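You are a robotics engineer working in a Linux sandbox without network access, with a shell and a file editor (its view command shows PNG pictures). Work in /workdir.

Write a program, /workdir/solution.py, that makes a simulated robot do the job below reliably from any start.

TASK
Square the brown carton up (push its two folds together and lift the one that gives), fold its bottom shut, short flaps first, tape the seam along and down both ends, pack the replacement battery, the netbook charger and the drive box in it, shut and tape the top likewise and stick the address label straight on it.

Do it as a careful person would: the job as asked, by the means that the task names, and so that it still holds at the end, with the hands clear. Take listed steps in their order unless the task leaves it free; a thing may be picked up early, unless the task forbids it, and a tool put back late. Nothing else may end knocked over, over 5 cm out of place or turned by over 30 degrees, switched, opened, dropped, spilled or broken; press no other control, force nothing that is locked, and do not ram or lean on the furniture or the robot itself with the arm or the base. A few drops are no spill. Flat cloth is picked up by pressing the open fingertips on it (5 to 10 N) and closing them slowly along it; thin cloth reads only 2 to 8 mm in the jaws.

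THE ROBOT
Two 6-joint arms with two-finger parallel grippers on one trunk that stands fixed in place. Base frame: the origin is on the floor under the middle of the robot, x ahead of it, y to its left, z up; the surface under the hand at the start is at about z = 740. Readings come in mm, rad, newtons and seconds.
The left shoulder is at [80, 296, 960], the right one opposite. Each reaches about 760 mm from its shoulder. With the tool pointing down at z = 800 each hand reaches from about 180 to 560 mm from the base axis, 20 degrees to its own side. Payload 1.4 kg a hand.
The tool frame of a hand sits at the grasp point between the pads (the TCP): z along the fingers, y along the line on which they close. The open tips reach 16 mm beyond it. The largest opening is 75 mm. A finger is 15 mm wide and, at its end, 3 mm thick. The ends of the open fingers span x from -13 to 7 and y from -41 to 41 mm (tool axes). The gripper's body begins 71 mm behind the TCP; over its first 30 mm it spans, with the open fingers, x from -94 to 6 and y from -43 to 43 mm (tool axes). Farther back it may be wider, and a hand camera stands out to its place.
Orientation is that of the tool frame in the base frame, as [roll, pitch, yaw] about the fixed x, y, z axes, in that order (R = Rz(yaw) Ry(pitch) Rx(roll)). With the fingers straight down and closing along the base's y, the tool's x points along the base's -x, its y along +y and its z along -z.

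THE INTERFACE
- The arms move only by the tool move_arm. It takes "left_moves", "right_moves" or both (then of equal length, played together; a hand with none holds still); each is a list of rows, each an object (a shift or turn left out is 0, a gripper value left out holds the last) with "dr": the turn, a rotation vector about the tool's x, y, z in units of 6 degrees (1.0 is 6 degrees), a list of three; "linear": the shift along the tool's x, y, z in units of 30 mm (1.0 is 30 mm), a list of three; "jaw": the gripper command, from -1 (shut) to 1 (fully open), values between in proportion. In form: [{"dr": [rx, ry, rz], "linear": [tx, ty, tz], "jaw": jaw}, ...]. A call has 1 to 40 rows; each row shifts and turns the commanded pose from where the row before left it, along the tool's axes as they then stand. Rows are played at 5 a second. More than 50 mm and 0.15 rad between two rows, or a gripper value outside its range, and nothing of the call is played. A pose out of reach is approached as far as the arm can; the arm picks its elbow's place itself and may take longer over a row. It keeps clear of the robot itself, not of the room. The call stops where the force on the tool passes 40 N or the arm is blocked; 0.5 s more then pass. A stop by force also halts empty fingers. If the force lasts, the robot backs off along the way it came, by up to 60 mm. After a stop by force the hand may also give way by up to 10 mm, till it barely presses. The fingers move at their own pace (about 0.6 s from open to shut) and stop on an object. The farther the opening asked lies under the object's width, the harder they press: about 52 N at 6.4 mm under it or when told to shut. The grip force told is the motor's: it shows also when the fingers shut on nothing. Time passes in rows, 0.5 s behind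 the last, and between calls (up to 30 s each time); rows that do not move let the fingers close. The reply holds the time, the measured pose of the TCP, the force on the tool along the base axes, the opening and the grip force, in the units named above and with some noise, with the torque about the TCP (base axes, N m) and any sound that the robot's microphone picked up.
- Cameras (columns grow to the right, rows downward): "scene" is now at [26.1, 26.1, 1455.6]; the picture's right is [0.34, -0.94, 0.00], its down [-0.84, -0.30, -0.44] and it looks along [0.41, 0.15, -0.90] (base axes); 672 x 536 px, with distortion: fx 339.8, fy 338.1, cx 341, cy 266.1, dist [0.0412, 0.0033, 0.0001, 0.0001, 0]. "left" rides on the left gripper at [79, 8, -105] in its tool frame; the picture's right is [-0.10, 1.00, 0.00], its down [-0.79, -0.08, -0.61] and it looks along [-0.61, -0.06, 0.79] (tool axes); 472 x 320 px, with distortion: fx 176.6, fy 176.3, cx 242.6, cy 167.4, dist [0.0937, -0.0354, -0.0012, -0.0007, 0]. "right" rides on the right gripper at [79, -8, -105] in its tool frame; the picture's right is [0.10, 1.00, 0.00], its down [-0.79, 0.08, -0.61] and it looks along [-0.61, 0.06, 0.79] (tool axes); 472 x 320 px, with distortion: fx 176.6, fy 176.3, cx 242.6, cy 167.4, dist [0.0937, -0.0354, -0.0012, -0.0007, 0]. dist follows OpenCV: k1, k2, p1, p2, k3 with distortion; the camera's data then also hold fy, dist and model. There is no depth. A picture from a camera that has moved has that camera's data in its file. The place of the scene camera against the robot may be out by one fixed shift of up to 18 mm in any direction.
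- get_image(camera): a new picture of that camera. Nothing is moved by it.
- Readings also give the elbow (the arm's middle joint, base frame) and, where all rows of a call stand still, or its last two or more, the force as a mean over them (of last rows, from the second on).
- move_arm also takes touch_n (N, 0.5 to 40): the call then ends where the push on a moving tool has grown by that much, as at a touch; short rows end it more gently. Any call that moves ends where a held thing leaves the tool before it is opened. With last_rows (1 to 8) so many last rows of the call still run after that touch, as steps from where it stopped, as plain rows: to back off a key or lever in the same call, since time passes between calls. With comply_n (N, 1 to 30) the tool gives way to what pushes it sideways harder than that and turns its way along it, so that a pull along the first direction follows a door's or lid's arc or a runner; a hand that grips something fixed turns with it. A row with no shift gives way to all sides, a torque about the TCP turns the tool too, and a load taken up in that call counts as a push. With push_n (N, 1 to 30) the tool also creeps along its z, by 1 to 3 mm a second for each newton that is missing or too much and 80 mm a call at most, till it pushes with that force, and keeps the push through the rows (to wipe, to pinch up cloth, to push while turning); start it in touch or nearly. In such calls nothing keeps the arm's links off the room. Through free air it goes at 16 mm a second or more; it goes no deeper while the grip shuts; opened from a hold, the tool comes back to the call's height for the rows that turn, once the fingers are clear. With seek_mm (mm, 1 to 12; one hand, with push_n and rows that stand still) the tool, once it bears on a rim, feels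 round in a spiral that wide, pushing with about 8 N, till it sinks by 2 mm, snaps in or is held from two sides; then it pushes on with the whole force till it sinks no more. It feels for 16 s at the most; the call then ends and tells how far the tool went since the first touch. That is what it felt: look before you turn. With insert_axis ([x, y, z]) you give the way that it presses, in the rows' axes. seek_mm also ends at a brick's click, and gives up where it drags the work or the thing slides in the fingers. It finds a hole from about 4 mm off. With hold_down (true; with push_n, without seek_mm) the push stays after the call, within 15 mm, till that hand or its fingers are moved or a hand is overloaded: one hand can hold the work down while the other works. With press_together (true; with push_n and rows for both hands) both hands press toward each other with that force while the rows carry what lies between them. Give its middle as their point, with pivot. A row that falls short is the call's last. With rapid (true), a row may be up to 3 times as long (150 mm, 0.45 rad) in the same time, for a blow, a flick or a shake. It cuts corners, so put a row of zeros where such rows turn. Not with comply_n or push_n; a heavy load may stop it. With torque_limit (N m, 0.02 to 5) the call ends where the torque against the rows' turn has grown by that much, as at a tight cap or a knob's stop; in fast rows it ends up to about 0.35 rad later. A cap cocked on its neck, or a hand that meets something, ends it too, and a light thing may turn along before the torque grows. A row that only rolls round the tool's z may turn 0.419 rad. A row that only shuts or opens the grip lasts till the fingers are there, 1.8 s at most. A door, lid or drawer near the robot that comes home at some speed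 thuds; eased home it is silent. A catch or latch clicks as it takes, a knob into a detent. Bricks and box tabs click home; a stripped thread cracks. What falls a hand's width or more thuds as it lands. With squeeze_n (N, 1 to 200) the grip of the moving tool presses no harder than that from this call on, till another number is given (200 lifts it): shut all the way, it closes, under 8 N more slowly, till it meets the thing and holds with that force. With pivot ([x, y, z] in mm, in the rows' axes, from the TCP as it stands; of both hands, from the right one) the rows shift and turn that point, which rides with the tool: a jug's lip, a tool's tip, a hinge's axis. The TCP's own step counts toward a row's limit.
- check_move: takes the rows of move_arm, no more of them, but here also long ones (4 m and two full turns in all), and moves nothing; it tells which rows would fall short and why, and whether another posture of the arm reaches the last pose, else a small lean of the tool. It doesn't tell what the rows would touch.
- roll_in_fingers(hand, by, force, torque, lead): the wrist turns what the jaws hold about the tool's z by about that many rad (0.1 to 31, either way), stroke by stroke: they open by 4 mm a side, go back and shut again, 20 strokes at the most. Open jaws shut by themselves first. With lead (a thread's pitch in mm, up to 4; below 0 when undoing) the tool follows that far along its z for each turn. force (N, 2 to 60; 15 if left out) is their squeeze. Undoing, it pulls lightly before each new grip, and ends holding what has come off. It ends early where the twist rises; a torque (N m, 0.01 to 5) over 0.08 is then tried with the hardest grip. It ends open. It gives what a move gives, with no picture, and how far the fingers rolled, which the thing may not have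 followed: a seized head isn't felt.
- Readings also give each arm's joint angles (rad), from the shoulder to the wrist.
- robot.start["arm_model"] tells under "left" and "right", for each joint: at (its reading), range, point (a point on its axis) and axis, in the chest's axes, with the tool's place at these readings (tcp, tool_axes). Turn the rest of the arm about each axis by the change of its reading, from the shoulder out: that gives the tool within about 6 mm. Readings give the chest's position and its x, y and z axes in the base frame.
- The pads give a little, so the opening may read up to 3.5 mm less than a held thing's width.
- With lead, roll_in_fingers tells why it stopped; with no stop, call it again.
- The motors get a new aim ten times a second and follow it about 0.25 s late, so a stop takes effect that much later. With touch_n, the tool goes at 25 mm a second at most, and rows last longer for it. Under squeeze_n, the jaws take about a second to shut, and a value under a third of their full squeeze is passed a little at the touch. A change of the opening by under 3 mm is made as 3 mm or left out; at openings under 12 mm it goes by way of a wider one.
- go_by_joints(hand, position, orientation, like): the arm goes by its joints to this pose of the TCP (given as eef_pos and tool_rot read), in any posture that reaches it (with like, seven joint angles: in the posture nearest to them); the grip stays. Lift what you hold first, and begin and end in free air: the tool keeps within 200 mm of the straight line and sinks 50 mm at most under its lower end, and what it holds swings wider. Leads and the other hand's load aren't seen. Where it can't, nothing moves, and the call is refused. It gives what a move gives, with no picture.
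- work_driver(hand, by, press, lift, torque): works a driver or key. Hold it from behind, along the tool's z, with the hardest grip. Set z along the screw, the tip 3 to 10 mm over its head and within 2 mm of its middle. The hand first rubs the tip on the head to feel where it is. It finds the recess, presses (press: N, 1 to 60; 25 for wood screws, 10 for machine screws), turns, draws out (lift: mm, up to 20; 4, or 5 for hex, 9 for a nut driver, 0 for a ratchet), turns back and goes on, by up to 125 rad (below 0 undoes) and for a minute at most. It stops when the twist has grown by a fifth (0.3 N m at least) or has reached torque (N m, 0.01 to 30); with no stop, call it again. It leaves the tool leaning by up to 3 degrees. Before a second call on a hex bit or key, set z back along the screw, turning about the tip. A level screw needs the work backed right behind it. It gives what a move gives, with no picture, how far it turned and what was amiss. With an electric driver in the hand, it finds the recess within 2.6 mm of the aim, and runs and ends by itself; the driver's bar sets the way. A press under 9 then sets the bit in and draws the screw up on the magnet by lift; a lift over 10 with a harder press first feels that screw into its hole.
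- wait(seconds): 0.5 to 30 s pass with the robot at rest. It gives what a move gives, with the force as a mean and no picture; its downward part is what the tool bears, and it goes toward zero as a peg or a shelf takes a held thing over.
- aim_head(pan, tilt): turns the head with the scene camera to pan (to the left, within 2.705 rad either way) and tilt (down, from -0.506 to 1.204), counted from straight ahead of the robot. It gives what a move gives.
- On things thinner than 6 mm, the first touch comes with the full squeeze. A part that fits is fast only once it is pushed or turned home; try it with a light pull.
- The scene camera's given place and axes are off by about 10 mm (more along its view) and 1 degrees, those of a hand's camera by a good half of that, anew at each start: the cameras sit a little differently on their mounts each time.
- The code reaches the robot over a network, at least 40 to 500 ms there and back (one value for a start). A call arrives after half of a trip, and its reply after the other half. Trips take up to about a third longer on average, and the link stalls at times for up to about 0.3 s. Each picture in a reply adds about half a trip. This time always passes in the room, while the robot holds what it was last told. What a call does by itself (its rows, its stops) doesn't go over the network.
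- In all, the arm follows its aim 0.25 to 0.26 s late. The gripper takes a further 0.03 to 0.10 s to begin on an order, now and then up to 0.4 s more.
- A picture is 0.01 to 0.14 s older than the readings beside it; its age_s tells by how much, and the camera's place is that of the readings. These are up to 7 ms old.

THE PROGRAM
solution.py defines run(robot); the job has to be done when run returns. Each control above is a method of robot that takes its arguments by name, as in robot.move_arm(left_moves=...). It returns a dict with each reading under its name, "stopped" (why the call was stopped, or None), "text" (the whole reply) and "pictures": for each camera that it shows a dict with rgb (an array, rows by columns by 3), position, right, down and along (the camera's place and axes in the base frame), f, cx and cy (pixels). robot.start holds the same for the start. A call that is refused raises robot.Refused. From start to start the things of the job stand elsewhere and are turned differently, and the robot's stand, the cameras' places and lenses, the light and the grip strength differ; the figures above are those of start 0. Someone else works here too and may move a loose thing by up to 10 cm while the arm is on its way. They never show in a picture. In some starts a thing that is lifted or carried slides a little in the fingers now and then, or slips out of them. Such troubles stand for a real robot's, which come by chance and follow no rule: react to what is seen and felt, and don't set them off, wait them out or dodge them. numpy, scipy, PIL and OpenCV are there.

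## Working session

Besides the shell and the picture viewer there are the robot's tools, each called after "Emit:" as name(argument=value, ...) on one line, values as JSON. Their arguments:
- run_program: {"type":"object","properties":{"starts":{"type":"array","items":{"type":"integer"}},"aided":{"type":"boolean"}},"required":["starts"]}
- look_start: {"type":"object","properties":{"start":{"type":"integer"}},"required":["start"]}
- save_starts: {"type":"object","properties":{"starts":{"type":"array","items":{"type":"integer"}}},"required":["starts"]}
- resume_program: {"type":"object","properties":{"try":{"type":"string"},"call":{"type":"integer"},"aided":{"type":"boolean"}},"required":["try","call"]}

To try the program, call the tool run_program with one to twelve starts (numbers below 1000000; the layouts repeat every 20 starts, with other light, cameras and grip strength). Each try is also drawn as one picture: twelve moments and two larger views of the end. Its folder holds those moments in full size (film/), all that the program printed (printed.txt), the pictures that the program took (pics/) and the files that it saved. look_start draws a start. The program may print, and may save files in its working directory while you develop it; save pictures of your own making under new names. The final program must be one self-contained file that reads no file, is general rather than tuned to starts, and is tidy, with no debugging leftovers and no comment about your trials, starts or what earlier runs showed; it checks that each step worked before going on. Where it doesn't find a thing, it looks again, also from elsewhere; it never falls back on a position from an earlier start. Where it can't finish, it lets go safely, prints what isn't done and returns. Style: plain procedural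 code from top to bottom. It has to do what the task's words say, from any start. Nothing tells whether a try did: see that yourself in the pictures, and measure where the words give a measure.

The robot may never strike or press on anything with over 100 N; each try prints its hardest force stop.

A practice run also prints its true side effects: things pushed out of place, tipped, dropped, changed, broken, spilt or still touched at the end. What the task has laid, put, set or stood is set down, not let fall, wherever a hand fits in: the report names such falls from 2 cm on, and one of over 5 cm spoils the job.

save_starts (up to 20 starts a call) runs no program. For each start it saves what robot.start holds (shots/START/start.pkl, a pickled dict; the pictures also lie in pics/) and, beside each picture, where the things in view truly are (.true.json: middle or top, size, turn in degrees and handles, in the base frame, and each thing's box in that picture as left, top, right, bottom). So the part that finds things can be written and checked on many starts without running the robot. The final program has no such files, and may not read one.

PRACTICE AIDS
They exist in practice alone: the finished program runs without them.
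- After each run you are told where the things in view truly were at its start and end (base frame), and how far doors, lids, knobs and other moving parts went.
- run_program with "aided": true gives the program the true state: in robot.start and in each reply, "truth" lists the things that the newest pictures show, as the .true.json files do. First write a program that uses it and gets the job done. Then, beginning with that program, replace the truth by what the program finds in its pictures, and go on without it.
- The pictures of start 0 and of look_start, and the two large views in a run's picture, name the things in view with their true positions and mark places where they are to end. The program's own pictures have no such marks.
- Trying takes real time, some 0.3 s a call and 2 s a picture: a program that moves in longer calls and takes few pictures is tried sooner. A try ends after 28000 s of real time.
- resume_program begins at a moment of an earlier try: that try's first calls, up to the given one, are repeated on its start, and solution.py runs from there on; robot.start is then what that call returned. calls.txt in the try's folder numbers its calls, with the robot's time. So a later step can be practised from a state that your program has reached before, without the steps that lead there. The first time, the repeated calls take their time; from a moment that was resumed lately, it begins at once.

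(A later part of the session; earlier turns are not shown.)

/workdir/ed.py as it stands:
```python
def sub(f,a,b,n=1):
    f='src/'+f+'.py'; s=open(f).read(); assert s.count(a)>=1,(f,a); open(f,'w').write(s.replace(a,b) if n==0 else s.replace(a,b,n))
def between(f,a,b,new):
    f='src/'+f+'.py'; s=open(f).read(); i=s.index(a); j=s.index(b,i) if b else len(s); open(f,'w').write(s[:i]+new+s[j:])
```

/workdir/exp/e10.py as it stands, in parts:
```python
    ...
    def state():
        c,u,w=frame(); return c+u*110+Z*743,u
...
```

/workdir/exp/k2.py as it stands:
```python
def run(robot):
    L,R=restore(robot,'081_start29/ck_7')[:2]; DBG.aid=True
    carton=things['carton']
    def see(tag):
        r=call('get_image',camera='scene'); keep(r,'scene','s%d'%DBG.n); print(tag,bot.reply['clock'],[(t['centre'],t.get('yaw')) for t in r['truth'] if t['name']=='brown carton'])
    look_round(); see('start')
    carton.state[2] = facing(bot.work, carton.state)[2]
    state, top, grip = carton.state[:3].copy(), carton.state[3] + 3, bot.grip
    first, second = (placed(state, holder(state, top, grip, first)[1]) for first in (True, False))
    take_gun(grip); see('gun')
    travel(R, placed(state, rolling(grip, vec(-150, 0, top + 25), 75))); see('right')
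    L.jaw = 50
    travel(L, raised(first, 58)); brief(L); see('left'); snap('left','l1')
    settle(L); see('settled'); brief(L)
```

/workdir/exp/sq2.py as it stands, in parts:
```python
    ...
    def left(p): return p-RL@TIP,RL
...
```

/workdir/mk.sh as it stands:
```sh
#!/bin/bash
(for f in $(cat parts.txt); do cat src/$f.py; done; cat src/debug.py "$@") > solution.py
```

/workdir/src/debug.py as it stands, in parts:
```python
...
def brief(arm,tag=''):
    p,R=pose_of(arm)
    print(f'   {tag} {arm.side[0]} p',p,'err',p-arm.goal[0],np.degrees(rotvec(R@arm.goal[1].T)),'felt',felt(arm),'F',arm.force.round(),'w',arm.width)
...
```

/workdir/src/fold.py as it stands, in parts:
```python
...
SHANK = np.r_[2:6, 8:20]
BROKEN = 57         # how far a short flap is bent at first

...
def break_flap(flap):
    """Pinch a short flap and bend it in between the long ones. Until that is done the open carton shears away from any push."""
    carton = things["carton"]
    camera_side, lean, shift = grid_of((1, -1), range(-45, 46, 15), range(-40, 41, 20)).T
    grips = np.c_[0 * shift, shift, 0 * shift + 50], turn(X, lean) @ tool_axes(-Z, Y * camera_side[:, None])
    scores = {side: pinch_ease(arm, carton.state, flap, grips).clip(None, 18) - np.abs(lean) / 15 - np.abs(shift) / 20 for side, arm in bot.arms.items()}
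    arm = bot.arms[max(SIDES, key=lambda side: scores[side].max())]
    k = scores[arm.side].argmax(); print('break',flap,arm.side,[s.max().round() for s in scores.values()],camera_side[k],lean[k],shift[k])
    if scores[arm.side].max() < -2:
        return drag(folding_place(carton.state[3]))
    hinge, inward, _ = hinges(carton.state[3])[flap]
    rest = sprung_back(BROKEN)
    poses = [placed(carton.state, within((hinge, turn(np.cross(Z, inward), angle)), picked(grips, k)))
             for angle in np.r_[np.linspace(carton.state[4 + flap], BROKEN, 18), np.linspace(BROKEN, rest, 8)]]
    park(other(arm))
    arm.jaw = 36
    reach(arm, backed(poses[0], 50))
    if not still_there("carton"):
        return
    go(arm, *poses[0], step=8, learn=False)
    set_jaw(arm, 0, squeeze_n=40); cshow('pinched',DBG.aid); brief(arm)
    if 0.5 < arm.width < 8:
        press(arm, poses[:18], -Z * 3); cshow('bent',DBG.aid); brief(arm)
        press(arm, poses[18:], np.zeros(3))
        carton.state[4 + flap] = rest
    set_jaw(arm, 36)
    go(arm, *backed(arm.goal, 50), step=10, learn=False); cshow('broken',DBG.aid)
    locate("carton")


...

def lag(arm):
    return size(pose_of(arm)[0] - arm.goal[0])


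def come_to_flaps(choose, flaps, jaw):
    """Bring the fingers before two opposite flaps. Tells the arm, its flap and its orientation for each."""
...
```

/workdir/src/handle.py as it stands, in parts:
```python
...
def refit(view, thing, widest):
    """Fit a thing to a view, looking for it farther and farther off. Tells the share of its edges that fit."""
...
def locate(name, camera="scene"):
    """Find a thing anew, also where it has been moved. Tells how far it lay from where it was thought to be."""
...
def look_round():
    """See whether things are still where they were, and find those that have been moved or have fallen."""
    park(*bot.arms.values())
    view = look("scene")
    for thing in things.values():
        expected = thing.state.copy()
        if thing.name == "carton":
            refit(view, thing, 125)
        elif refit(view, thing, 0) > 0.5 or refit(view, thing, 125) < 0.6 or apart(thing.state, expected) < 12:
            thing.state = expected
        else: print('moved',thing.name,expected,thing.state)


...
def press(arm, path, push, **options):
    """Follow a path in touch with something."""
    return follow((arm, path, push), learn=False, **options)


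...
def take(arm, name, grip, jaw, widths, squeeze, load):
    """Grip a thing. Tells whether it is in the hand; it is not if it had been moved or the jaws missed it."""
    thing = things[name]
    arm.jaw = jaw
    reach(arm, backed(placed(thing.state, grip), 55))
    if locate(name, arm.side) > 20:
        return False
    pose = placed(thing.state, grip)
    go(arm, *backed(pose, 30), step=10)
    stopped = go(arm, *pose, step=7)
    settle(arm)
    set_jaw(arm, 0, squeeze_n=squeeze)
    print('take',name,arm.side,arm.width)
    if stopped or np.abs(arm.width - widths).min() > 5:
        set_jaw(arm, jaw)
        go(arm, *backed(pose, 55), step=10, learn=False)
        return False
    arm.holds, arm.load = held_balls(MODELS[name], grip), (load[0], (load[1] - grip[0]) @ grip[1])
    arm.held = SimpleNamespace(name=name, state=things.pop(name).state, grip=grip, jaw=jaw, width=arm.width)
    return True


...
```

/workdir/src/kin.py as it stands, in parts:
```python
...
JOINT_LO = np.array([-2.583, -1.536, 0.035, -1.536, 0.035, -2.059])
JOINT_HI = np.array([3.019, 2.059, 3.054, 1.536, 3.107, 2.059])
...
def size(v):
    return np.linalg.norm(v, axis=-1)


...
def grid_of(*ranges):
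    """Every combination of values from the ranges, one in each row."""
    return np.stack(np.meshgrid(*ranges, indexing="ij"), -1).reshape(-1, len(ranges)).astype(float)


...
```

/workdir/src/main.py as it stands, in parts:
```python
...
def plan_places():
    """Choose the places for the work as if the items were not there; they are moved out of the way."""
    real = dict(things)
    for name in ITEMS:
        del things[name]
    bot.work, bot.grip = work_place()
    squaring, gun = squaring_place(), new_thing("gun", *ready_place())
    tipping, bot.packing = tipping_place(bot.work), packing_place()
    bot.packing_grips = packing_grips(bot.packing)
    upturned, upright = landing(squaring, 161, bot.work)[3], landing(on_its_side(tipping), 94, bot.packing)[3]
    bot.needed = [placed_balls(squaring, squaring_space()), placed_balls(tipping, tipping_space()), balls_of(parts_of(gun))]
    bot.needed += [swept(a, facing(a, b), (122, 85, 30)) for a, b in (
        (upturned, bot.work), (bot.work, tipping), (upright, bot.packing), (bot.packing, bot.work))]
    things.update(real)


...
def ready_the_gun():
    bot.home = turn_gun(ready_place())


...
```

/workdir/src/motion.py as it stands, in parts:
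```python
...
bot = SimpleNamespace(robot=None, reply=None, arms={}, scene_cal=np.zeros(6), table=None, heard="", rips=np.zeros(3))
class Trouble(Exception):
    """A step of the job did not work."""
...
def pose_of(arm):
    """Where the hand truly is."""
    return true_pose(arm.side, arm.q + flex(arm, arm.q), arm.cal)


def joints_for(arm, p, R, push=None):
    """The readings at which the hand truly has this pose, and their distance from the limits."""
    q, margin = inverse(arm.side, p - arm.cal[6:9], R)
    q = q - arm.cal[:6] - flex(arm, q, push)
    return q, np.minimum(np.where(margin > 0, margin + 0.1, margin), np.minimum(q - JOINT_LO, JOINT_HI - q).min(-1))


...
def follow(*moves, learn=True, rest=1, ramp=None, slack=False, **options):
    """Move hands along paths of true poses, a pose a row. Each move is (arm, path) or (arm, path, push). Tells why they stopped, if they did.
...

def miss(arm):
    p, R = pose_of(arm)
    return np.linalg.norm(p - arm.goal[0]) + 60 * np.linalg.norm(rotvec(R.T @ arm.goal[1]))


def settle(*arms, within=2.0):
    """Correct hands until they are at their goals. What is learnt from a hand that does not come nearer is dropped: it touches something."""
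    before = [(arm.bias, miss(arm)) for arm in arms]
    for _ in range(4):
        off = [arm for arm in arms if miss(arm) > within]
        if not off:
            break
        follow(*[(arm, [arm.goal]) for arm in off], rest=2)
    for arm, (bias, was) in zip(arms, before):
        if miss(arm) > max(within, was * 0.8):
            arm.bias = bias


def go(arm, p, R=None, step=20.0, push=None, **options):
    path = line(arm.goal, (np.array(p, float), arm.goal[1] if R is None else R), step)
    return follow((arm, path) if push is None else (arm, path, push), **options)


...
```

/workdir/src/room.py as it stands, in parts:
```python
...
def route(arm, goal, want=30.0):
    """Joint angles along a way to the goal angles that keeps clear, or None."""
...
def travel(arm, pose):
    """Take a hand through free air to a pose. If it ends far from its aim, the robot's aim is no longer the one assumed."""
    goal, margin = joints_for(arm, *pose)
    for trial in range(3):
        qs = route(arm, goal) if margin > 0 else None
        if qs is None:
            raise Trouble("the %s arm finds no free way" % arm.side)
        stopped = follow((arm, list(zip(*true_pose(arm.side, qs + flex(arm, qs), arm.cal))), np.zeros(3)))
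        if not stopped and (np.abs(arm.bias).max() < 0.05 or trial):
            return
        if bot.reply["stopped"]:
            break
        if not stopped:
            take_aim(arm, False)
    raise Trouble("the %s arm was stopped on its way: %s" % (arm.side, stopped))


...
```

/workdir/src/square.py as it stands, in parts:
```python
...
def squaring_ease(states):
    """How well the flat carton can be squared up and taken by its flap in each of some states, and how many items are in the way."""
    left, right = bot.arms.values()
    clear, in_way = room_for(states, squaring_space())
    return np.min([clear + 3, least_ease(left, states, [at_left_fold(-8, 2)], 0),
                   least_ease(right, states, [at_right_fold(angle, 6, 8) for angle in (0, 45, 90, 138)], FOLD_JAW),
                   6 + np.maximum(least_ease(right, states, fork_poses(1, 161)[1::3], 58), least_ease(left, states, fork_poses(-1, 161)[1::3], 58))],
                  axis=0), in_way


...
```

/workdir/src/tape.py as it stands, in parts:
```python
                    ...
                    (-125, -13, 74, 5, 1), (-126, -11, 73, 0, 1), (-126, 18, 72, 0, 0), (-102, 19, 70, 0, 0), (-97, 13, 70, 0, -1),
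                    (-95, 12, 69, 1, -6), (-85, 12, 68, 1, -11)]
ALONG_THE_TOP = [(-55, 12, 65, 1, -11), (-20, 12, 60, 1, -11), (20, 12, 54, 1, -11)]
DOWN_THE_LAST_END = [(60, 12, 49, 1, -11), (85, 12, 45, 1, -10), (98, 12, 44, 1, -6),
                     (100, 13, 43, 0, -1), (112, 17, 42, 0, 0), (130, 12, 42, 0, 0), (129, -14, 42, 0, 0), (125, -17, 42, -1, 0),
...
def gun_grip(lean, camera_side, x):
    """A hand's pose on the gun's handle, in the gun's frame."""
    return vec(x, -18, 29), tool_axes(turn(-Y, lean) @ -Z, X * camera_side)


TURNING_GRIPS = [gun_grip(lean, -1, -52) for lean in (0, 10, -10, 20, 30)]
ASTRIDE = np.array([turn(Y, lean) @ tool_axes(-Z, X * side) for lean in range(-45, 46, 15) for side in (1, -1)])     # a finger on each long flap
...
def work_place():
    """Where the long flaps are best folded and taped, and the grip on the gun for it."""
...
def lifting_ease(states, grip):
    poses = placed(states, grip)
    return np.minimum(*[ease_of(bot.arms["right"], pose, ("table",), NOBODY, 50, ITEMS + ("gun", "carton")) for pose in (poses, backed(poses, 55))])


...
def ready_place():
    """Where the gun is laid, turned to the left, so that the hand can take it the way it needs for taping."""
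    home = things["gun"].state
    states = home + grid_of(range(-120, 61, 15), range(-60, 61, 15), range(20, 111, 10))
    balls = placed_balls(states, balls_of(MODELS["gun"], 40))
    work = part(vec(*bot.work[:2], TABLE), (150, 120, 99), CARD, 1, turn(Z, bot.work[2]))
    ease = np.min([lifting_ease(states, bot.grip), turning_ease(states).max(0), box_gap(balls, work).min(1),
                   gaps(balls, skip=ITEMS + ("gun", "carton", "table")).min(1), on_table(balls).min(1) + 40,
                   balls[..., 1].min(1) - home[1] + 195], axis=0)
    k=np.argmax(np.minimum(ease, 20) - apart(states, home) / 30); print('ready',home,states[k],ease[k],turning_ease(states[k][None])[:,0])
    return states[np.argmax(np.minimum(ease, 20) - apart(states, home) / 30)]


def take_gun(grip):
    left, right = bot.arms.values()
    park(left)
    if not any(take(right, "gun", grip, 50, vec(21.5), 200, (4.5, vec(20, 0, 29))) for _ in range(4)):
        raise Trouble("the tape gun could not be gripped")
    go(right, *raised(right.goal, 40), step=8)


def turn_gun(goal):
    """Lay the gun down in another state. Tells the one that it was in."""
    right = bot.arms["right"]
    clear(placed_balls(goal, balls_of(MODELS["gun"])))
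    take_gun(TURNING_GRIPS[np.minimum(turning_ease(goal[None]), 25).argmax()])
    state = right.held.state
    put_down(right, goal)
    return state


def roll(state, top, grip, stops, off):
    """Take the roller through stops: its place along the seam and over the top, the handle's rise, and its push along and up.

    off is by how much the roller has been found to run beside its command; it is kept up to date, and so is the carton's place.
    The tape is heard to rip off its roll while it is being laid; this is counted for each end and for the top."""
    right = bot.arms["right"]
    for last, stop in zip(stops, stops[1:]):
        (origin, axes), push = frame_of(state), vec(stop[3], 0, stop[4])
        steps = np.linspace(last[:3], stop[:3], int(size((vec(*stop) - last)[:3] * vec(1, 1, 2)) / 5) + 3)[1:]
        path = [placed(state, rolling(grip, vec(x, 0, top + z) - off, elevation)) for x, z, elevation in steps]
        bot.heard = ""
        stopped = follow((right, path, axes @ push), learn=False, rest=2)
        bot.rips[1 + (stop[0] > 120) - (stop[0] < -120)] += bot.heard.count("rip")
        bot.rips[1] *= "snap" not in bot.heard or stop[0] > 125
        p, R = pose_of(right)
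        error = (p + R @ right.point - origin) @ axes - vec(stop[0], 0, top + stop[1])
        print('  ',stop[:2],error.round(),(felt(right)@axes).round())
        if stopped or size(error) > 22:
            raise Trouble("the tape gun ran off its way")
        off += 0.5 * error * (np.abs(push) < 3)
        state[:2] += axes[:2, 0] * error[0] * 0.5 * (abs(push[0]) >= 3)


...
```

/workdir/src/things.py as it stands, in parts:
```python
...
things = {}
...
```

```bash
cd /workdir && grep -h "fit carton scene" runs/090_start4[04567]/log.txt runs/090_start51/log.txt | awk '{m=0; for(i=4;i<=NF;i++){ if($i ~ /^\[/) break; if($i>m)m=$i}; print m}' | sort -n | head -20 | tr '\n' ' '; cat > tmp/e.py <<'E'
from ed import *
sub('fold','BROKEN = 57 ','BROKEN = 52 ')
sub('fold','grid_of((1, -1), range(-45, 46, 15), range(-40, 41, 20)).T','grid_of((1, -1), range(-48, 49, 8), range(-48, 49, 12)).T')
sub('fold','if scores[arm.side].max() < -2:','if scores[arm.side].max() < -6:')
sub('room','''    goal, margin = joints_for(arm, *pose)
    for trial in range(3):
        qs = route(arm, goal) if margin > 0 else None''','''    goal, margin = joints_for(arm, *pose)
    for trial in range(3):
        qs = route(arm, np.clip(goal, JOINT_LO + 0.02, JOINT_HI - 0.02)) if margin > -0.07 else None''')
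between('motion','def settle(','def go(','''def settle(*arms, within=2.0):
    """Correct hands until they are at their goals. What is learnt from a hand that does not come nearer is dropped: it touches something."""
    before = [(arm.bias, miss(arm)) for arm in arms]
    for trial in range(4):
        off = [arm for arm, (_, was) in zip(arms, before) if within < miss(arm) and (not trial or miss(arm) < max(6, was * 0.8))]
        if not off or follow(*[(arm, [arm.goal]) for arm in off], rest=2):
            break
    for arm, (bias, was) in zip(arms, before):
        if miss(arm) > max(within, was * 0.8) and not bot.reply["stopped"]:
            arm.bias = bias


''')
sub('motion','''def miss(arm):''','''def lag(arm):
    return size(pose_of(arm)[0] - arm.goal[0])


def miss(arm):''')
sub('fold','''def lag(arm):
    return size(pose_of(arm)[0] - arm.goal[0])


''','')
sub('handle','''    stopped = go(arm, *pose, step=7)
    settle(arm)
''','''    stopped = go(arm, *pose, step=7, learn=False); brief(arm,'at')
    if not stopped and lag(arm) < 7:
        settle(arm)
''')
sub('handle','''        if thing.name == "carton":
            refit(view, thing, 125)
''','''        if thing.name == "carton":
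            if refit(view, thing, 125) < 0.42:
                locate("carton")
''')
sub('tape','TURNING_GRIPS = [gun_grip(lean, -1, -52) for lean in (0, 10, -10, 20, 30)]','TURNING_GRIPS = [gun_grip(lean, -1, x) for lean, x in ((15, -52), (25, -52), (5, -57), (-5, -63))]')
E
PYTHONPATH=. python tmp/e.py; grep -n "STOP" runs/090_start43/log.txt runs/090_start50/log.txt | head; grep -n -B6 -A3 "ran off" runs/090_start43/log.txt runs/090_start50/log.txt | cut -c1-220 | head -70; cat runs/090_start43/leads.txt | tail -30
```

```text
0.42 0.45 0.47 0.47 0.47 0.47 0.48 0.48 0.49 0.50 0.51 0.51 0.53 0.53 0.54 0.54 0.54 0.55 0.56 0.56 runs/090_start43/log.txt:56:  [159] STOP stopped in row 7 (right hand): the held thing left the tool; the commanded pose is now the measured one
runs/090_start43/log.txt:116:  [332] STOP stopped in row 1 (right hand): the force on the tool passed its limit at 40 N (the readings are from after the stop); the commanded pose is now the measured one
runs/090_start43/log.txt:153:  [398] STOP stopped in row 14 (right hand): the arm was blocked; the commanded pose is now the measured one
runs/090_start43/log.txt:193:  [469] STOP stopped in row 14 (right hand): the arm was blocked; the commanded pose is now the measured one
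runs/090_start43/log.txt:232:  [543] STOP stopped in row 14 (right hand): the arm was blocked; the commanded pose is now the measured one
runs/090_start50/log.txt:61:  [202] STOP stopped in row 7 (left hand): the held thing left the tool; the commanded pose is now the measured one
runs/090_start50/log.txt:134:  [395] STOP stopped in row 26 (right hand): the arm was blocked; the commanded pose is now the measured one
runs/090_start50/log.txt:153:  [428] STOP stopped in row 11 (right hand): the arm was blocked; the commanded pose is now the measured one
runs/090_start50/log.txt:158:  [434] STOP stopped in row 17 (right hand): the held thing left the tool; the commanded pose is now the measured one
runs/090_start43/log.txt-149-   (-85, 12) [-4. -2.  3.] [  1.  -0. -11.]
runs/090_start43/log.txt-150-  [397] heard: rip
runs/090_start43/log.txt-151-   (-55, 12) [-3.  0.  3.] [  1.  -1. -12.]
runs/090_start43/log.txt-152-  [398] heard: rip, rip
runs/090_start43/log.txt-153-  [398] STOP stopped in row 14 (right hand): the arm was blocked; the commanded pose is now the measured one
runs/090_start43/log.txt-154-   (-20, 12) [ 4.  6. -3.] [ 0.  0. -0.]
runs/090_start43/log.txt:155:Trouble: the tape gun ran off its way
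runs/090_start43/log.txt-156-  [401] heard: snap
runs/090_start43/log.txt-157-   in hand gun ('right',) [0.8] [-2.  -0.1  8.4 -0.3  3.6 -0.2]
runs/090_start43/log.txt-158-  [410] right hand out of reach, approached as far as the arm can: row 1 (row 1: the arm can't take that pose from this posture; short by 0.0 mm and 0.052 rad)
--
runs/090_start43/log.txt-189-   (-85, 12) [-5.  0.  2.] [  1.   0. -11.]
runs/090_start43/log.txt-190-  [468] heard: rip
runs/090_start43/log.txt-191-   (-55, 12) [-1. -0.  3.] [  1.   0. -11.]
runs/090_start43/log.txt-192-  [469] heard: rip, rip
runs/090_start43/log.txt-193-  [469] STOP stopped in row 14 (right hand): the arm was blocked; the commanded pose is now the measured one
runs/090_start43/log.txt-194-   (-20, 12) [ 5.  5. -3.] [-0. -0. -0.]
runs/090_start43/log.txt:195:Trouble: the tape gun ran off its way
runs/090_start43/log.txt-196-  [472] heard: snap
runs/090_start43/log.txt-197-   in hand gun ('right',) [0.8] [-4.  -0.2  7.  -0.1  6.5 -0.2]
runs/090_start43/log.txt-198-  [482] right hand out of reach, approached as far as the arm can: row 1 (row 1: the arm can't take that pose from this posture; short by 0.0 mm and 0.07 rad)
--
runs/090_start43/log.txt-228-   (-85, 12) [-4. -1.  3.] [  1.  -0. -11.]
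runs/090_start43/log.txt-229-  [542] heard: rip
runs/090_start43/log.txt-230-   (-55, 12) [-3. -1.  3.] [  1.  -1. -12.]
runs/090_start43/log.txt-231-  [543] heard: rip, rip
runs/090_start43/log.txt-232-  [543] STOP stopped in row 14 (right hand): the arm was blocked; the commanded pose is now the measured one
runs/090_start43/log.txt-233-   (-20, 12) [ 4.  6. -3.] [ 0.  0. -0.]
runs/090_start43/log.txt:234:Trouble: the tape gun ran off its way
runs/090_start43/log.txt-235-  [546] heard: snap
runs/090_start43/log.txt-236-   in hand gun ('right',) [0.1] [-0.5  0.2  0.3 -0.  -0.5  0.3]
runs/090_start43/log.txt-237-   fit gun right 0.59 0.59 0.65 [ 451.4 -420.9   37.7]
--
runs/090_start50/log.txt-149-   (-125, -13) [2. 1. 1.] [ 5. -0.  0.]
runs/090_start50/log.txt-150-   (-126, -11) [-7. -7.  9.] [0. 1. 0.]
runs/090_start50/log.txt-151-   (-126, 18) [ 4.  6. -9.] [-0. -0. -0.]
runs/090_start50/log.txt-152-  [428] heard: rip
runs/090_start50/log.txt-153-  [428] STOP stopped in row 11 (right hand): the arm was blocked; the commanded pose is now the measured one
runs/090_start50/log.txt-154-   (-102, 19) [ 5.  3. -9.] [ 0. -0. -0.]
runs/090_start50/log.txt:155:Trouble: the tape gun ran off its way
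runs/090_start50/log.txt-156-  [433] heard: snap
runs/090_start50/log.txt-157-  [434] heard: thud
runs/090_start50/log.txt-158-  [434] STOP stopped in row 17 (right hand): the held thing left the tool; the commanded pose is now the measured one
116 l dr 21.0 dp 97 [  2. -86.  46.] [  5.5   0.7  -3.  -10.4 -17.5   5.9] F [-8. 24.  3.] 
116 r dr 24.0 dp 107 [-4. 95. 50.] [  5.4  -1.4  -0.4  -0.1 -24.    5.8] F [  0. -21.  -2.] 
118 l dr 22.3 dp 107 [  1. -84.  66.] [  5.1  -2.7  -1.1 -10.4 -18.3   6.1] F [ 4. 20. -3.] 
118 r dr 24.7 dp 107 [-10.  93.  51.] [  5.1  -1.1  -0.3   1.7 -24.5   6. ] F [  2. -21.  -1.] 
120 l dr 21.7 dp 98 [  4. -85.  49.] [  5.1   0.8  -3.4 -10.3 -18.4   6. ] F [-7. 24.  2.] 
120 r dr 23.8 dp 104 [-11.  91.  48.] [  5.2  -1.    0.1   1.  -23.7   5.8] F [ -1. -21.  -0.] 
122 r dr 12.8 dp 68 [-6. 62. 28.] [  4.3  -1.3  -0.2   0.9 -12.7   3.9] F [  1. -15.  -2.] 
159 r dr 2.7 dp 12 [-7.  6.  7.] [ 0.6 -1.5 -0.8  2.1 -2.4  0.9] F [1. 0. 1.] STOP
309 r dr 10.3 dp 60 [-26. -20. -51.] [-0.   3.1  2.4  4.2 -0.6  1.2] F [ 0. -3. 10.] 
310 r dr 12.1 dp 73 [-29. -26. -62.] [-0.1  3.9  3.   4.6  0.2  1.3] F [-2. -3. 13.] 
311 r dr 13.6 dp 81 [-30. -31. -68.] [-0.1  4.4  3.   5.4  0.9  1.4] F [-4. -3. 14.] 
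330 r dr 1.6 dp 69 [-10.   8. -67.] [  0.4   7.7   4.1 -10.9  -0.3   1.7] F [-3. -2. 34.] 
331 r dr 1.8 dp 77 [-11.   4. -76.] [  0.5   8.8   4.6 -13.    1.4   1.7] F [-1. -4. 39.] 
332 r dr 1.7 dp 79 [-15.   6. -77.] [  0.4   8.9   4.6 -12.2   0.8   1. ] F [ 0. -2.  9.] STOP
367 l dr 14.2 dp 71 [-43.  29. -47.] [-0.1  4.4  4.1  5.7 -1.4  0.1] F [-2.  0. 18.] 
392 r dr 17.9 dp 79 [-25. -10. -74.] [ 0.2  2.2  2.7 10.3 -0.7  3.6] F [2. 1. 6.] 
397 r dr 18.6 dp 83 [-27. -11. -77.] [ 0.3  2.2  2.7 10.9 -1.2  4.1] F [2. 1. 7.] 
398 r dr 20.1 dp 92 [-28. -15. -86.] [ 0.2  2.4  2.8 11.8 -1.6  5.1] F [-0. -0.  1.] STOP
463 r dr 17.6 dp 78 [-27.  -8. -72.] [ 0.3  2.1  2.6 10.3 -1.2  3.5] F [ 2. -0.  6.] 
468 r dr 18.5 dp 81 [-26. -11. -76.] [ 0.2  2.3  2.4 10.9 -1.2  4.3] F [4. 2. 7.] 
469 r dr 19.8 dp 89 [-29. -14. -83.] [ 0.4  2.2  2.6 12.  -1.6  4.9] F [0. 0. 0.] STOP
532 r dr 11.3 dp 64 [ 1.  2. 64.] [ 0.  -2.9 -2.  -5.5 -0.6 -1.1] F [ 2.  1. -4.] 
537 r dr 17.6 dp 78 [-28. -10. -72.] [ 0.5  2.1  2.6 10.3 -0.5  3.6] F [5. 2. 8.] 
542 r dr 18.4 dp 83 [-31. -13. -75.] [ 0.3  2.   2.8 10.9 -1.4  4.1] F [4. 2. 8.] 
543 r dr 19.8 dp 91 [-33. -16. -84.] [ 0.5  2.2  2.8 11.9 -1.9  5. ] F [ 1. -0. -0.] STOP
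```

```bash
cd /workdir && cat > tmp/e.py <<'E'
from ed import *
sub('tape','''    right = bot.arms["right"]
    for last, stop in zip(stops, stops[1:]):''','''    left, right = bot.arms.values()
    stopped, holding = None, (left.goal, left.push)
    for last, stop in zip(stops, stops[1:]):''')
sub('tape','''        bot.heard = ""
        stopped = follow((right, path, axes @ push), learn=False, rest=2)
''','''        if stopped and holding[1].any():
            press(left, [holding[0]] * 5, holding[1], slack=True)
        bot.heard = ""
        stopped = follow((right, path[:1] * 3 * bool(stopped) + path, axes @ push), learn=False, rest=2)
''')
sub('tape','''        if stopped or size(error) > 22:
            raise Trouble("the tape gun ran off its way")
        off += 0.5 * error * (np.abs(push) < 3)
        state[:2] += axes[:2, 0] * error[0] * 0.5 * (abs(push[0]) >= 3)
''','''        if stopped and "blocked" not in stopped or size(error) > 22:
            raise Trouble("the tape gun ran off its way")
        if not stopped:
            off += 0.5 * error * (np.abs(push) < 3)
            state[:2] += axes[:2, 0] * error[0] * 0.5 * (abs(push[0]) >= 3)
''')
sub('tape','''    The tape is heard to rip off its roll while it is being laid; this is counted for each end and for the top."""''',
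'''    The tape is heard to rip off its roll while it is being laid; this is counted for each end and for the top.
    Where the robot takes the pressing arm for blocked, both hands take up their push again."""''')
sub('tape','''(-85, 12, 68, 1, -11)]''','''(-85, 12, 68, 1, -12)]''')
sub('tape','''[(-55, 12, 65, 1, -11), (-20, 12, 60, 1, -11), (20, 12, 54, 1, -11)]''','''[(-55, 12, 65, 1, -12.5), (-20, 12, 60, 1, -12.5), (20, 12, 54, 1, -12.5)]''')
sub('tape','''(60, 12, 49, 1, -11), (85, 12, 45, 1, -10)''','''(60, 12, 49, 1, -12), (85, 12, 45, 1, -10)''')
sub('tape','''    home = things["gun"].state
    states = home +''','''    home = bot.home
    states = home +''')
sub('tape','''    take_gun(grip)
    for _ in range(3):''','''    if lifting_ease(things["gun"].state[None], grip)[0] < 0:
        turn_gun(ready_place())
    take_gun(grip)
    for _ in range(3):''')
sub('main','''    bot.work, bot.grip = work_place()
''','''    bot.home = things["gun"].state.copy()
    bot.work, bot.grip = work_place()
''')
sub('main','''    bot.home = turn_gun(ready_place())''','''    bot.home = things["gun"].state.copy()
    bot.home = turn_gun(ready_place())''')
E
PYTHONPATH=. python tmp/e.py; sed -n 140,160p runs/090_start50/log.txt | cut -c1-200;  sed -n 128,140p runs/090_start50/log.txt | cut -c1-200; grep -n "^4[0-9][0-9]\|^39" runs/090_start50/leads.txt
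```

```text
      centre [ 579.8  105.7 1072.8] true [584.0, 115.0, 1073.0] z [-10.  -99.4  -3.6] roller [565.8 112.4 923.9] {'yaw': 6.0, 'tilt': 93, 'foot_top_z': [907.0, 1239.0], 'handles': [[542.0, 115.0, 1159
    r p [ 552.8   99.6 1050.8] err [ 1.3 -0.7 -3.1] [-0.5  1.1 -0.3] felt [-0. -0.  0.] F [ 5.  3. -2.] w 21.8
    r p [ 551.8   99.4 1054.5] err [ 0.4 -0.8  0.6] [-0.1  0.3 -0.3] felt [ 0.   0.1 -0.1] F [-2. -0. -4.] w 21.8
   (-134, -36) [-2.  1. -0.] [0. 0. 0.]
   (-126, -36) [ 5. -1. -1.] [ 1.  0. -0.]
  [423] heard: rip
   (-125, -36) [ 0. -3.  2.] [ 6.  1. -0.]
   (-125, -26) [1. 1. 4.] [ 5. -1.  0.]
  [425] heard: rip
   (-125, -13) [2. 1. 1.] [ 5. -0.  0.]
   (-126, -11) [-7. -7.  9.] [0. 1. 0.]
   (-126, 18) [ 4.  6. -9.] [-0. -0. -0.]
  [428] heard: rip
  [428] STOP stopped in row 11 (right hand): the arm was blocked; the commanded pose is now the measured one
   (-102, 19) [ 5.  3. -9.] [ 0. -0. -0.]
Trouble: the tape gun ran off its way
  [433] heard: snap
  [434] heard: thud
  [434] STOP stopped in row 17 (right hand): the held thing left the tool; the commanded pose is now the measured one
   fit leaflet scene 0.59 [816.5 207.6 -90.5]
   fit carton scene 0.55 0.54 0.54 [418.6 118.2 173.7 161.   88.4  86.8  86.   88.5   1.1]
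#381 done c [420. 122. 856.] -5.0 n [   0    0 -100] bbf:52 fbf:52 lw:87
== checkpoint 7 call 381
===== 7 tape the bottom t 841.0
   fit leaflet scene 0.66 [817.8 207.6 -90.3]
   fit carton scene 0.59 0.60 0.59 [419.4 119.   -6.4 161.   88.5  86.3  51.6  48.6   2.6]
take gun right 21.8
  [395] STOP stopped in row 26 (right hand): the arm was blocked; the commanded pose is now the measured one
   fit carton scene 0.50 0.48 0.50 [418.  117.9 173.5 161.   88.5  86.5  51.6  49.8   1.3]
    l p [333.6 127.3 923.6] err [ 1.6 -1.5  5.8] [-0.6 -0.5  0.1] felt [  3.2  -0.6 -19.1] F [-2.  1. 18.] w 29.2
29.999999999999993 [ 88.    0.  177.9]
#406 held c [420. 122. 856.] -5.0 n [   0    0 -100] lw:87
   in hand gun ('right', 'left', 'scene') [0.7 0.  0.8] [-3.4  0.2 -4.5 -0.1  2.6 -0.2]
      centre [ 579.8  105.7 1072.8] true [584.0, 115.0, 1073.0] z [-10.  -99.4  -3.6] roller [565.8 112.4 923.9] {'yaw': 6.0, 'tilt': 93, 'foot_top_z': [907.0, 1239.0], 'handles': [[542.0, 115.0, 1159
13:395 r dr 12.7 dp 67 [-1.  0. 67.] [ 0.  -2.6 -1.7 -7.8 -0.4 -0.7] F [-2. -1. -2.] STOP
14:405 l dr 13.8 dp 69 [-44.  27. -46.] [-0.   4.   4.2  5.6 -1.4  0. ] F [-2.  1. 18.] 
15:428 r dr 11.4 dp 62 [ 0.  0. 62.] [ 0.  -2.4 -2.2 -5.8 -0.3 -1.5] F [ 0. -1. -1.] STOP
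16:434 r dr 10.0 dp 95 [-18.  11. -92.] [ 0.1  9.7  3.2 -3.  -2.2 -1.4] F [-1. -0.  0.] STOP
```

```bash
cd /workdir && echo "def run(robot): auto(robot,2)" > exp/k2.py && ./mk.sh exp/k2.py; python -c "import ast;ast.parse(open('solution.py').read())"; grep -n "checkpoint" runs/090_start{41,48,49,42,43,50}/log.txt | grep -E " (4|5|6|7) call"
```

```text
runs/090_start41/log.txt:73:== checkpoint 4 call 218
runs/090_start41/log.txt:96:== checkpoint 5 call 279
runs/090_start48/log.txt:72:== checkpoint 4 call 247
runs/090_start49/log.txt:78:== checkpoint 4 call 251
runs/090_start42/log.txt:66:== checkpoint 4 call 191
runs/090_start42/log.txt:79:== checkpoint 5 call 224
runs/090_start42/log.txt:110:== checkpoint 6 call 320
runs/090_start42/log.txt:119:== checkpoint 7 call 346
runs/090_start43/log.txt:69:== checkpoint 4 call 181
runs/090_start43/log.txt:82:== checkpoint 5 call 215
runs/090_start43/log.txt:110:== checkpoint 6 call 316
runs/090_start43/log.txt:121:== checkpoint 7 call 345
runs/090_start50/log.txt:74:== checkpoint 4 call 223
runs/090_start50/log.txt:91:== checkpoint 5 call 257
runs/090_start50/log.txt:120:== checkpoint 6 call 348
runs/090_start50/log.txt:129:== checkpoint 7 call 381
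```

Emit:
resume_program(try="090_start48", call=247, aided=true)

```text
start 48: the program ran to its end; ended at 771 s after 155 calls; force stops 0; side effects: none; picture: runs/092_start48/film.png
truly, at the start (base frame, mm): brown carton middle [313.0, -17.0, 742.0], turned -113.0 degrees; replacement battery middle [404.0, 261.0, 749.0], turned 4.0 degrees; brown carton inside top [277.0, -1.0, 813.0], turned -113.0 degrees; netbook charger middle [545.0, 170.0, 754.0], turned 39.0 degrees; drive box middle [316.0, 173.0, 751.0], turned -10.0 degrees; address label middle [574.0, -155.0, 815.0], turned -109.0 degrees; brown carton back wall middle [258.0, -145.0, 751.0], turned to 178.0 degrees (shut 90.0, open 0.0); brown carton back top flap middle [332.0, -178.0, 751.0], turned to 0.0 degrees (shut 90.0, open 0.0); brown carton front top flap middle [388.0, -49.0, 742.0], turned to 0.0 degrees (shut 90.0, open 0.0); brown carton back bottom flap middle [183.0, -113.0, 751.0], turned to 0.0 degrees (shut 90.0, open 0.0); brown carton left wall middle [329.0, 20.0, 748.0], turned to 2.0 degrees (shut 90.0, open 0.0); brown carton left top flap middle [400.0, -11.0, 748.0], turned to 0.0 degrees (shut 90.0, open 0.0); brown carton front bottom flap middle [239.0, 15.0, 742.0], turned to 0.0 degrees (shut 90.0, open 0.0); brown carton left bottom flap middle [258.0, 51.0, 748.0], turned to 0.0 degrees (shut 90.0, open 0.0); red tape gun middle [395.0, -389.0, 769.0], turned 19.0 degrees; label feeder middle [599.0, -163.0, 777.0], turned -109.0 degrees
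truly, at the end (base frame, mm): brown carton middle [397.0, -12.0, 856.0], turned -21.0 degrees; replacement battery middle [408.0, 329.0, 749.0], turned 5.0 degrees; brown carton inside top [423.0, 54.0, 896.0], turned -21.0 degrees; netbook charger middle [558.0, 258.0, 754.0], turned 84.0 degrees; drive box middle [258.0, 238.0, 751.0], turned 65.0 degrees; address label middle [574.0, -155.0, 815.0], turned -109.0 degrees; brown carton back bottom flap middle [444.0, 93.0, 924.0], turned to 51.9 degrees (shut 90.0, open 0.0); brown carton front bottom flap middle [407.0, 14.0, 924.0], turned to 51.9 degrees (shut 90.0, open 0.0); brown carton back wall middle [454.0, 119.0, 856.0], turned to 92.3 degrees (shut 90.0, open 0.0); brown carton left bottom flap middle [354.0, 80.0, 899.0], turned to 88.7 degrees (shut 90.0, open 0.0); brown carton right bottom flap middle [497.0, 27.0, 899.0], turned to 88.7 degrees (shut 90.0, open 0.0); brown carton left wall middle [321.0, 95.0, 856.0], turned to 87.7 degrees (shut 90.0, open 0.0); brown carton back top flap middle [454.0, 119.0, 775.0], turned to 0.7 degrees (shut 90.0, open 0.0); brown carton right wall middle [530.0, 12.0, 856.0], turned to 87.7 degrees (shut 90.0, open 0.0); brown carton front top flap middle [397.0, -12.0, 775.0], turned to 0.4 degrees (shut 90.0, open 0.0); brown carton left top flap middle [322.0, 94.0, 779.0], turned to 1.3 degrees (shut 90.0, open 0.0)
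truly, parts that move: brown carton back wall turns from 90 (shut) to 0 (open) degrees: 178 at the start, 90.9 to 178 on the way, 92.3 at the end; brown carton back top flap turns from 90 (shut) to 0 (open) degrees: 0 at the start, 0 to 3.2 on the way, 0.7 at the end; brown carton front top flap turns from 90 (shut) to 0 (open) degrees: 0 at the start, -1.1 to 1.4 on the way, 0.4 at the end; brown carton back bottom flap turns from 90 (shut) to 0 (open) degrees: 0 at the start, -6.1 to 90.3 on the way, 51.9 at the end; brown carton left wall turns from 90 (shut) to 0 (open) degrees: 2 at the start, 2 to 90.8 on the way, 87.7 at the end; brown carton left top flap turns from 90 (shut) to 0 (open) degrees: 0 at the start, 0 to 1.3 on the way, 1.3 at the end; brown carton front bottom flap turns from 90 (shut) to 0 (open) degrees: 0 at the start, -0.7 to 90.3 on the way, 51.9 at the end; brown carton left bottom flap turns from 90 (shut) to 0 (open) degrees: 0 at the start, -1.2 to 149.1 on the way, 88.7 at the end
402 The carton is done
```

```bash
cd /workdir && cut -c1-200 runs/092_start48/log.txt
```

```text
resuming 090_start48/ck_4 0.0005547020113776391
===== 4 fold the bottom's short flaps t 502.8
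   fit charger scene 0.50 [561.5 258.6  85.6]
   fit charger scene 0.50 0.50 0.50 [561.5 258.5  86.1]
break 0 left [np.float64(16.0), np.float64(-98.0)] -1.0 16.0 -12.0
#256 pinched c [362.  79. 856.] -102.0 n [   0    0 -100] bbf:-6 lw:87
    l p [380.2 195.9 946.5] err [ 0.6  2.5 -0.4] [-0.  -0.2  0.5] felt [-0.3 -0.   0.3] F [-1. -1.  4.] w 2.7
#258 bent c [362.  80. 856.] -102.0 n [   0    0 -100] bbf:-6 lbf:52 lw:86
    l p [368.7 158.7 929.7] err [0.3 4.2 1.9] [0.8 0.3 0.5] felt [ 0.1 -1.2 -2.9] F [-3.  6.  3.] w 2.7
#262 broken c [362.  76. 856.] -102.0 n [   0    0 -100] bbf:-6 lbf:24 lw:85
break 1 left [np.float64(16.0), np.float64(-73.0)] -1.0 16.0 -12.0
#274 pinched c [360.  82. 856.] -100.0 n [   0    0 -100] bbf:-6 lbf:24 lw:87
    l p [333.7 -24.  942.1] err [-2.6  4.9 -4.9] [ 0.9  0.5 -0.9] felt [-0.3  0.1  1.5] F [-2.  1.  4.] w 2.7
#276 bent c [360.  84. 856.] -100.0 n [   0    0 -100] bbf:-6 lbf:24 lw:88 rbf:51
    l p [341.1   8.4 926.5] err [-3.  -0.3 -1.3] [-0.1 -0.6 -0.2] felt [-0.5  1.6 -2.5] F [ 1. -1.  5.] w 2.7
#280 broken c [360.  90. 856.] -99.0 n [   0    0 -100] bbf:-6 lbf:24 lw:87 rbf:24
tools 25 [ 5.  0. -9.] [-9.  0. -5.] [-5. -0. -9.] [ 9.  0. -5.]
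state [366.4  88.7 -97.6 161.   23.   25.9   0.7 -10.1   0.7]
#292 swept c [360.  88. 856.] -99.0 n [   0    0 -100] bbf:-6 lbf:25 lw:87 rbf:24
    l p [382.3 193.  964.7] err [ 2.1  0.9 -0.2] [-0.  -0.3  1.1] felt [-0.2 -0.   0. ] F [8. 0. 2.] w 39.8
    r p [352.8 -15.9 968.5] err [ 0.2 -1.2  3.5] [-0.  -0.1 -0.4] felt [ 0.4  0.9 -1.6] F [-5. -5. -3.] w 39.4
#294 sh30 c [360.  86. 856.] -98.0 n [   0    0 -100] bbf:-6 lbf:31 lw:88 rbf:34
     [30. 30.] [-0.4 -1.  -0.7] [0. 0. 0.] [ 0.5  2.3 -2.4] [ 2. -1.  3.]
#297 sh50 c [360.  86. 856.] -98.0 n [   0    0 -100] bbf:-6 lbf:49 lw:88 rbf:56
     [50. 50.] [-0.4 -2.6 -3.5] [-0. -0.  1.] [ 0.5  3.3 -3.7] [ 2.  1. -1.]
#307 sh140 c [359.  86. 856.] -98.0 n [   0    0 -100] bbf:-6 lw:88
     [140.  138.2] [ 0.6  2.8 -3.6] [-1.  2.  1.] [ 0.2 -2.  -3.3] [-3. -4. -3.]
#309 sh148 c [361.  86. 856.] -98.0 n [   0    0 -100] bbf:-6 lw:88
     [146.1 148. ] [ 1.3  3.  -5.7] [-1. -2.  5.] [ 0.3 -2.3 -3.9] [0. 2. 3.]
#311 sh148 c [362.  85. 856.] -98.0 n [   0    0 -100] bbf:-6 btf:2 lw:88
     [146.6 148. ] [ 1.8  3.4 -6.4] [-1. -2.  5.] [ 0.2 -2.7 -4. ] [1. 2. 3.]
#315 off c [361.  86. 856.] -98.0 n [   0    0 -100] bbf:-6 lw:88
#316 done c [361.  86. 856.] -98.0 n [   0    0 -100] bbf:-6 lw:88
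== checkpoint 5 call 316
===== 5 fold the bottom's long flaps t 624.0
   fit charger scene 0.50 [561.7 259.1  84.9]
   fit charger scene 0.50 0.50 0.50 [561.6 259.2  85.1]
drag [366.5  85.4 -96.4] [440.  60. -20.] left -1.0 -1.0 -20.0 0.0 121 11
#333 dragged c [433.  56. 858.] -20.0 n [   0   -2 -100] bbf:-6 lw:87
    l p [416.9  -7.  951.7] err [ 0.9 -1.1  0.7] [-0.  -0.1  0.3] felt [0. 0. 0.] F [-6.  5. -3.] w 2.7
tools 26 [ 4. -6. -7.] [-1. -8.  6.] [ 0.  7. -7.] [ 9. -4. -4.]
#351 lg15 c [427.  51. 858.] -23.0 n [  -1   -2 -100] bbf:-2 fbf:27 lw:87
     [ 1.9  5.3 -2.5] [2. 9. 9.] [-1.  -6.3 -0.9] [-3. -3.  3.]
#355 lg34 c [428.  53. 856.] -23.0 n [   0    0 -100] bbf:-2 btf:3 fbf:39 lw:87
     [ 0.7  1.9 -3. ] [2. 7. 8.] [-0.6 -2.6 -0.6] [-2. -1.  1.]
#357 off c [428.  54. 856.] -23.0 n [   0    0 -100] bbf:-4 fbf:18 lw:87
#365 lg15 c [430.  56. 856.] -22.0 n [   0    0 -100] bbf:20 fbf:23 lw:87
     [-2.  -3.8 -1.6] [-1. -6.  3.] [ 2.4  6.2 -3. ] [-1. -2. -1.]
#369 lg34 c [430.  57. 856.] -22.0 n [   0    0 -100] bbf:36 fbf:23 lw:87
     [-0.  -4.1 -3.9] [-3. -3.  3.] [ 1.5  4.2 -2. ] [-0. -1. -0.]
#372 lg55 c [430.  57. 856.] -22.0 n [   0    0 -100] bbf:53 fbf:23 lw:87
     [ 1.5 -4.5 -6. ] [-3. -2.  3.] [ 1.2  3.4 -1.7] [-0. -1. -0.]
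#380 off c [432.  57. 856.] -21.0 n [   0    0 -100] bbf:52 fbf:18 lw:90
#389 lg34 c [430.  55. 856.] -22.0 n [   0    0 -100] bbf:51 fbf:37 lw:88
     [ 2.4  3.1 -3. ] [ 0. -1.  1.] [-1.2 -3.3 -0.1] [-1. -0. -1.]
#392 lg55 c [432.  54. 856.] -22.0 n [   0    0 -100] bbf:51 fbf:57 lw:90
     [ 1.5  3.5 -5.5] [ 4. -3.  1.] [-0.7 -4.  -0.6] [-1.  0.  1.]
#400 off c [428.  55. 856.] -21.0 n [   0    0 -100] bbf:51 fbf:51 lw:87
#402 done c [428.  55. 856.] -21.0 n [   0    0 -100] bbf:51 fbf:51 lw:87
== checkpoint 6 call 402
The carton is done
```

Emit:
resume_program(try="090_start41", call=218, aided=true)

```text
start 41: the program ran to its end; ended at 762 s after 159 calls; force stops 0; side effects: none; picture: runs/093_start41/film.png
truly, at the start (base frame, mm): brown carton middle [499.0, 41.0, 742.0], turned -82.0 degrees; replacement battery middle [592.0, 375.0, 749.0], turned 123.0 degrees; brown carton inside top [459.0, 36.0, 813.0], turned -82.0 degrees; netbook charger middle [398.0, 332.0, 754.0], turned -49.0 degrees; drive box middle [472.0, 218.0, 751.0], turned -6.0 degrees; brown carton front bottom flap middle [418.0, 31.0, 742.0], turned to 0.0 degrees (shut 90.0, open 0.0); brown carton left bottom flap middle [417.0, 71.0, 748.0], turned to 0.0 degrees (shut 90.0, open 0.0); brown carton back bottom flap middle [437.0, -108.0, 751.0], turned to 0.0 degrees (shut 90.0, open 0.0); brown carton left wall middle [493.0, 81.0, 748.0], turned to 2.0 degrees (shut 90.0, open 0.0); brown carton back wall middle [517.0, -97.0, 751.0], turned to 178.0 degrees (shut 90.0, open 0.0); brown carton left top flap middle [570.0, 91.0, 748.0], turned to 0.0 degrees (shut 90.0, open 0.0); brown carton front top flap middle [579.0, 52.0, 742.0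], turned to 0.0 degrees (shut 90.0, open 0.0); brown carton back top flap middle [598.0, -87.0, 751.0], turned to 0.0 degrees (shut 90.0, open 0.0)
truly, at the end (base frame, mm): brown carton middle [444.0, 44.0, 856.0], turned -9.0 degrees; replacement battery middle [592.0, 375.0, 749.0], turned 123.0 degrees; brown carton inside top [456.0, 115.0, 896.0], turned -9.0 degrees; netbook charger middle [391.0, 381.0, 754.0], turned -34.0 degrees; drive box middle [494.0, 357.0, 751.0], turned -66.0 degrees; address label middle [715.0, -131.0, 815.0], turned -69.0 degrees; brown carton back bottom flap middle [468.0, 157.0, 924.0], turned to 51.8 degrees (shut 90.0, open 0.0); brown carton front bottom flap middle [449.0, 72.0, 924.0], turned to 52.0 degrees (shut 90.0, open 0.0); brown carton back wall middle [472.0, 185.0, 856.0], turned to 92.3 degrees (shut 90.0, open 0.0); brown carton left bottom flap middle [383.0, 125.0, 899.0], turned to 88.5 degrees (shut 90.0, open 0.0); brown carton right bottom flap middle [534.0, 104.0, 899.0], turned to 88.5 degrees (shut 90.0, open 0.0); brown carton left wall middle [348.0, 132.0, 856.0], turned to 87.7 degrees (shut 90.0, open 0.0); brown carton back top flap middle [472.0, 185.0, 775.0], turned to 0.6 degrees (shut 90.0, open 0.0); brown carton left top flap middle [349.0, 132.0, 779.0], turned to 1.2 degrees (shut 90.0, open 0.0); brown carton front top flap middle [444.0, 44.0, 775.0], turned to -0.3 degrees (shut 90.0, open 0.0); brown carton right top flap middle [569.0, 97.0, 779.0], turned to 0.1 degrees (shut 90.0, open 0.0)
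truly, parts that move: brown carton front bottom flap turns from 90 (shut) to 0 (open) degrees: 0 at the start, -1.2 to 90.3 on the way, 52 at the end; brown carton left bottom flap turns from 90 (shut) to 0 (open) degrees: 0 at the start, -1.8 to 149.6 on the way, 88.5 at the end; brown carton back bottom flap turns from 90 (shut) to 0 (open) degrees: 0 at the start, -8.5 to 90.3 on the way, 51.8 at the end; brown carton left wall turns from 90 (shut) to 0 (open) degrees: 2 at the start, 2 to 135 on the way, 87.7 at the end; brown carton back wall turns from 90 (shut) to 0 (open) degrees: 178 at the start, 45 to 178 on the way, 92.3 at the end; brown carton left top flap turns from 90 (shut) to 0 (open) degrees: 0 at the start, 0 to 1.9 on the way, 1.2 at the end; brown carton front top flap turns from 90 (shut) to 0 (open) degrees: 0 at the start, -0.8 to 4.2 on the way, -0.3 at the end; brown carton back top flap turns from 90 (shut) to 0 (open) degrees: 0 at the start, -0.4 to 1.9 on the way, 0.6 at the end
377 The carton is done
```

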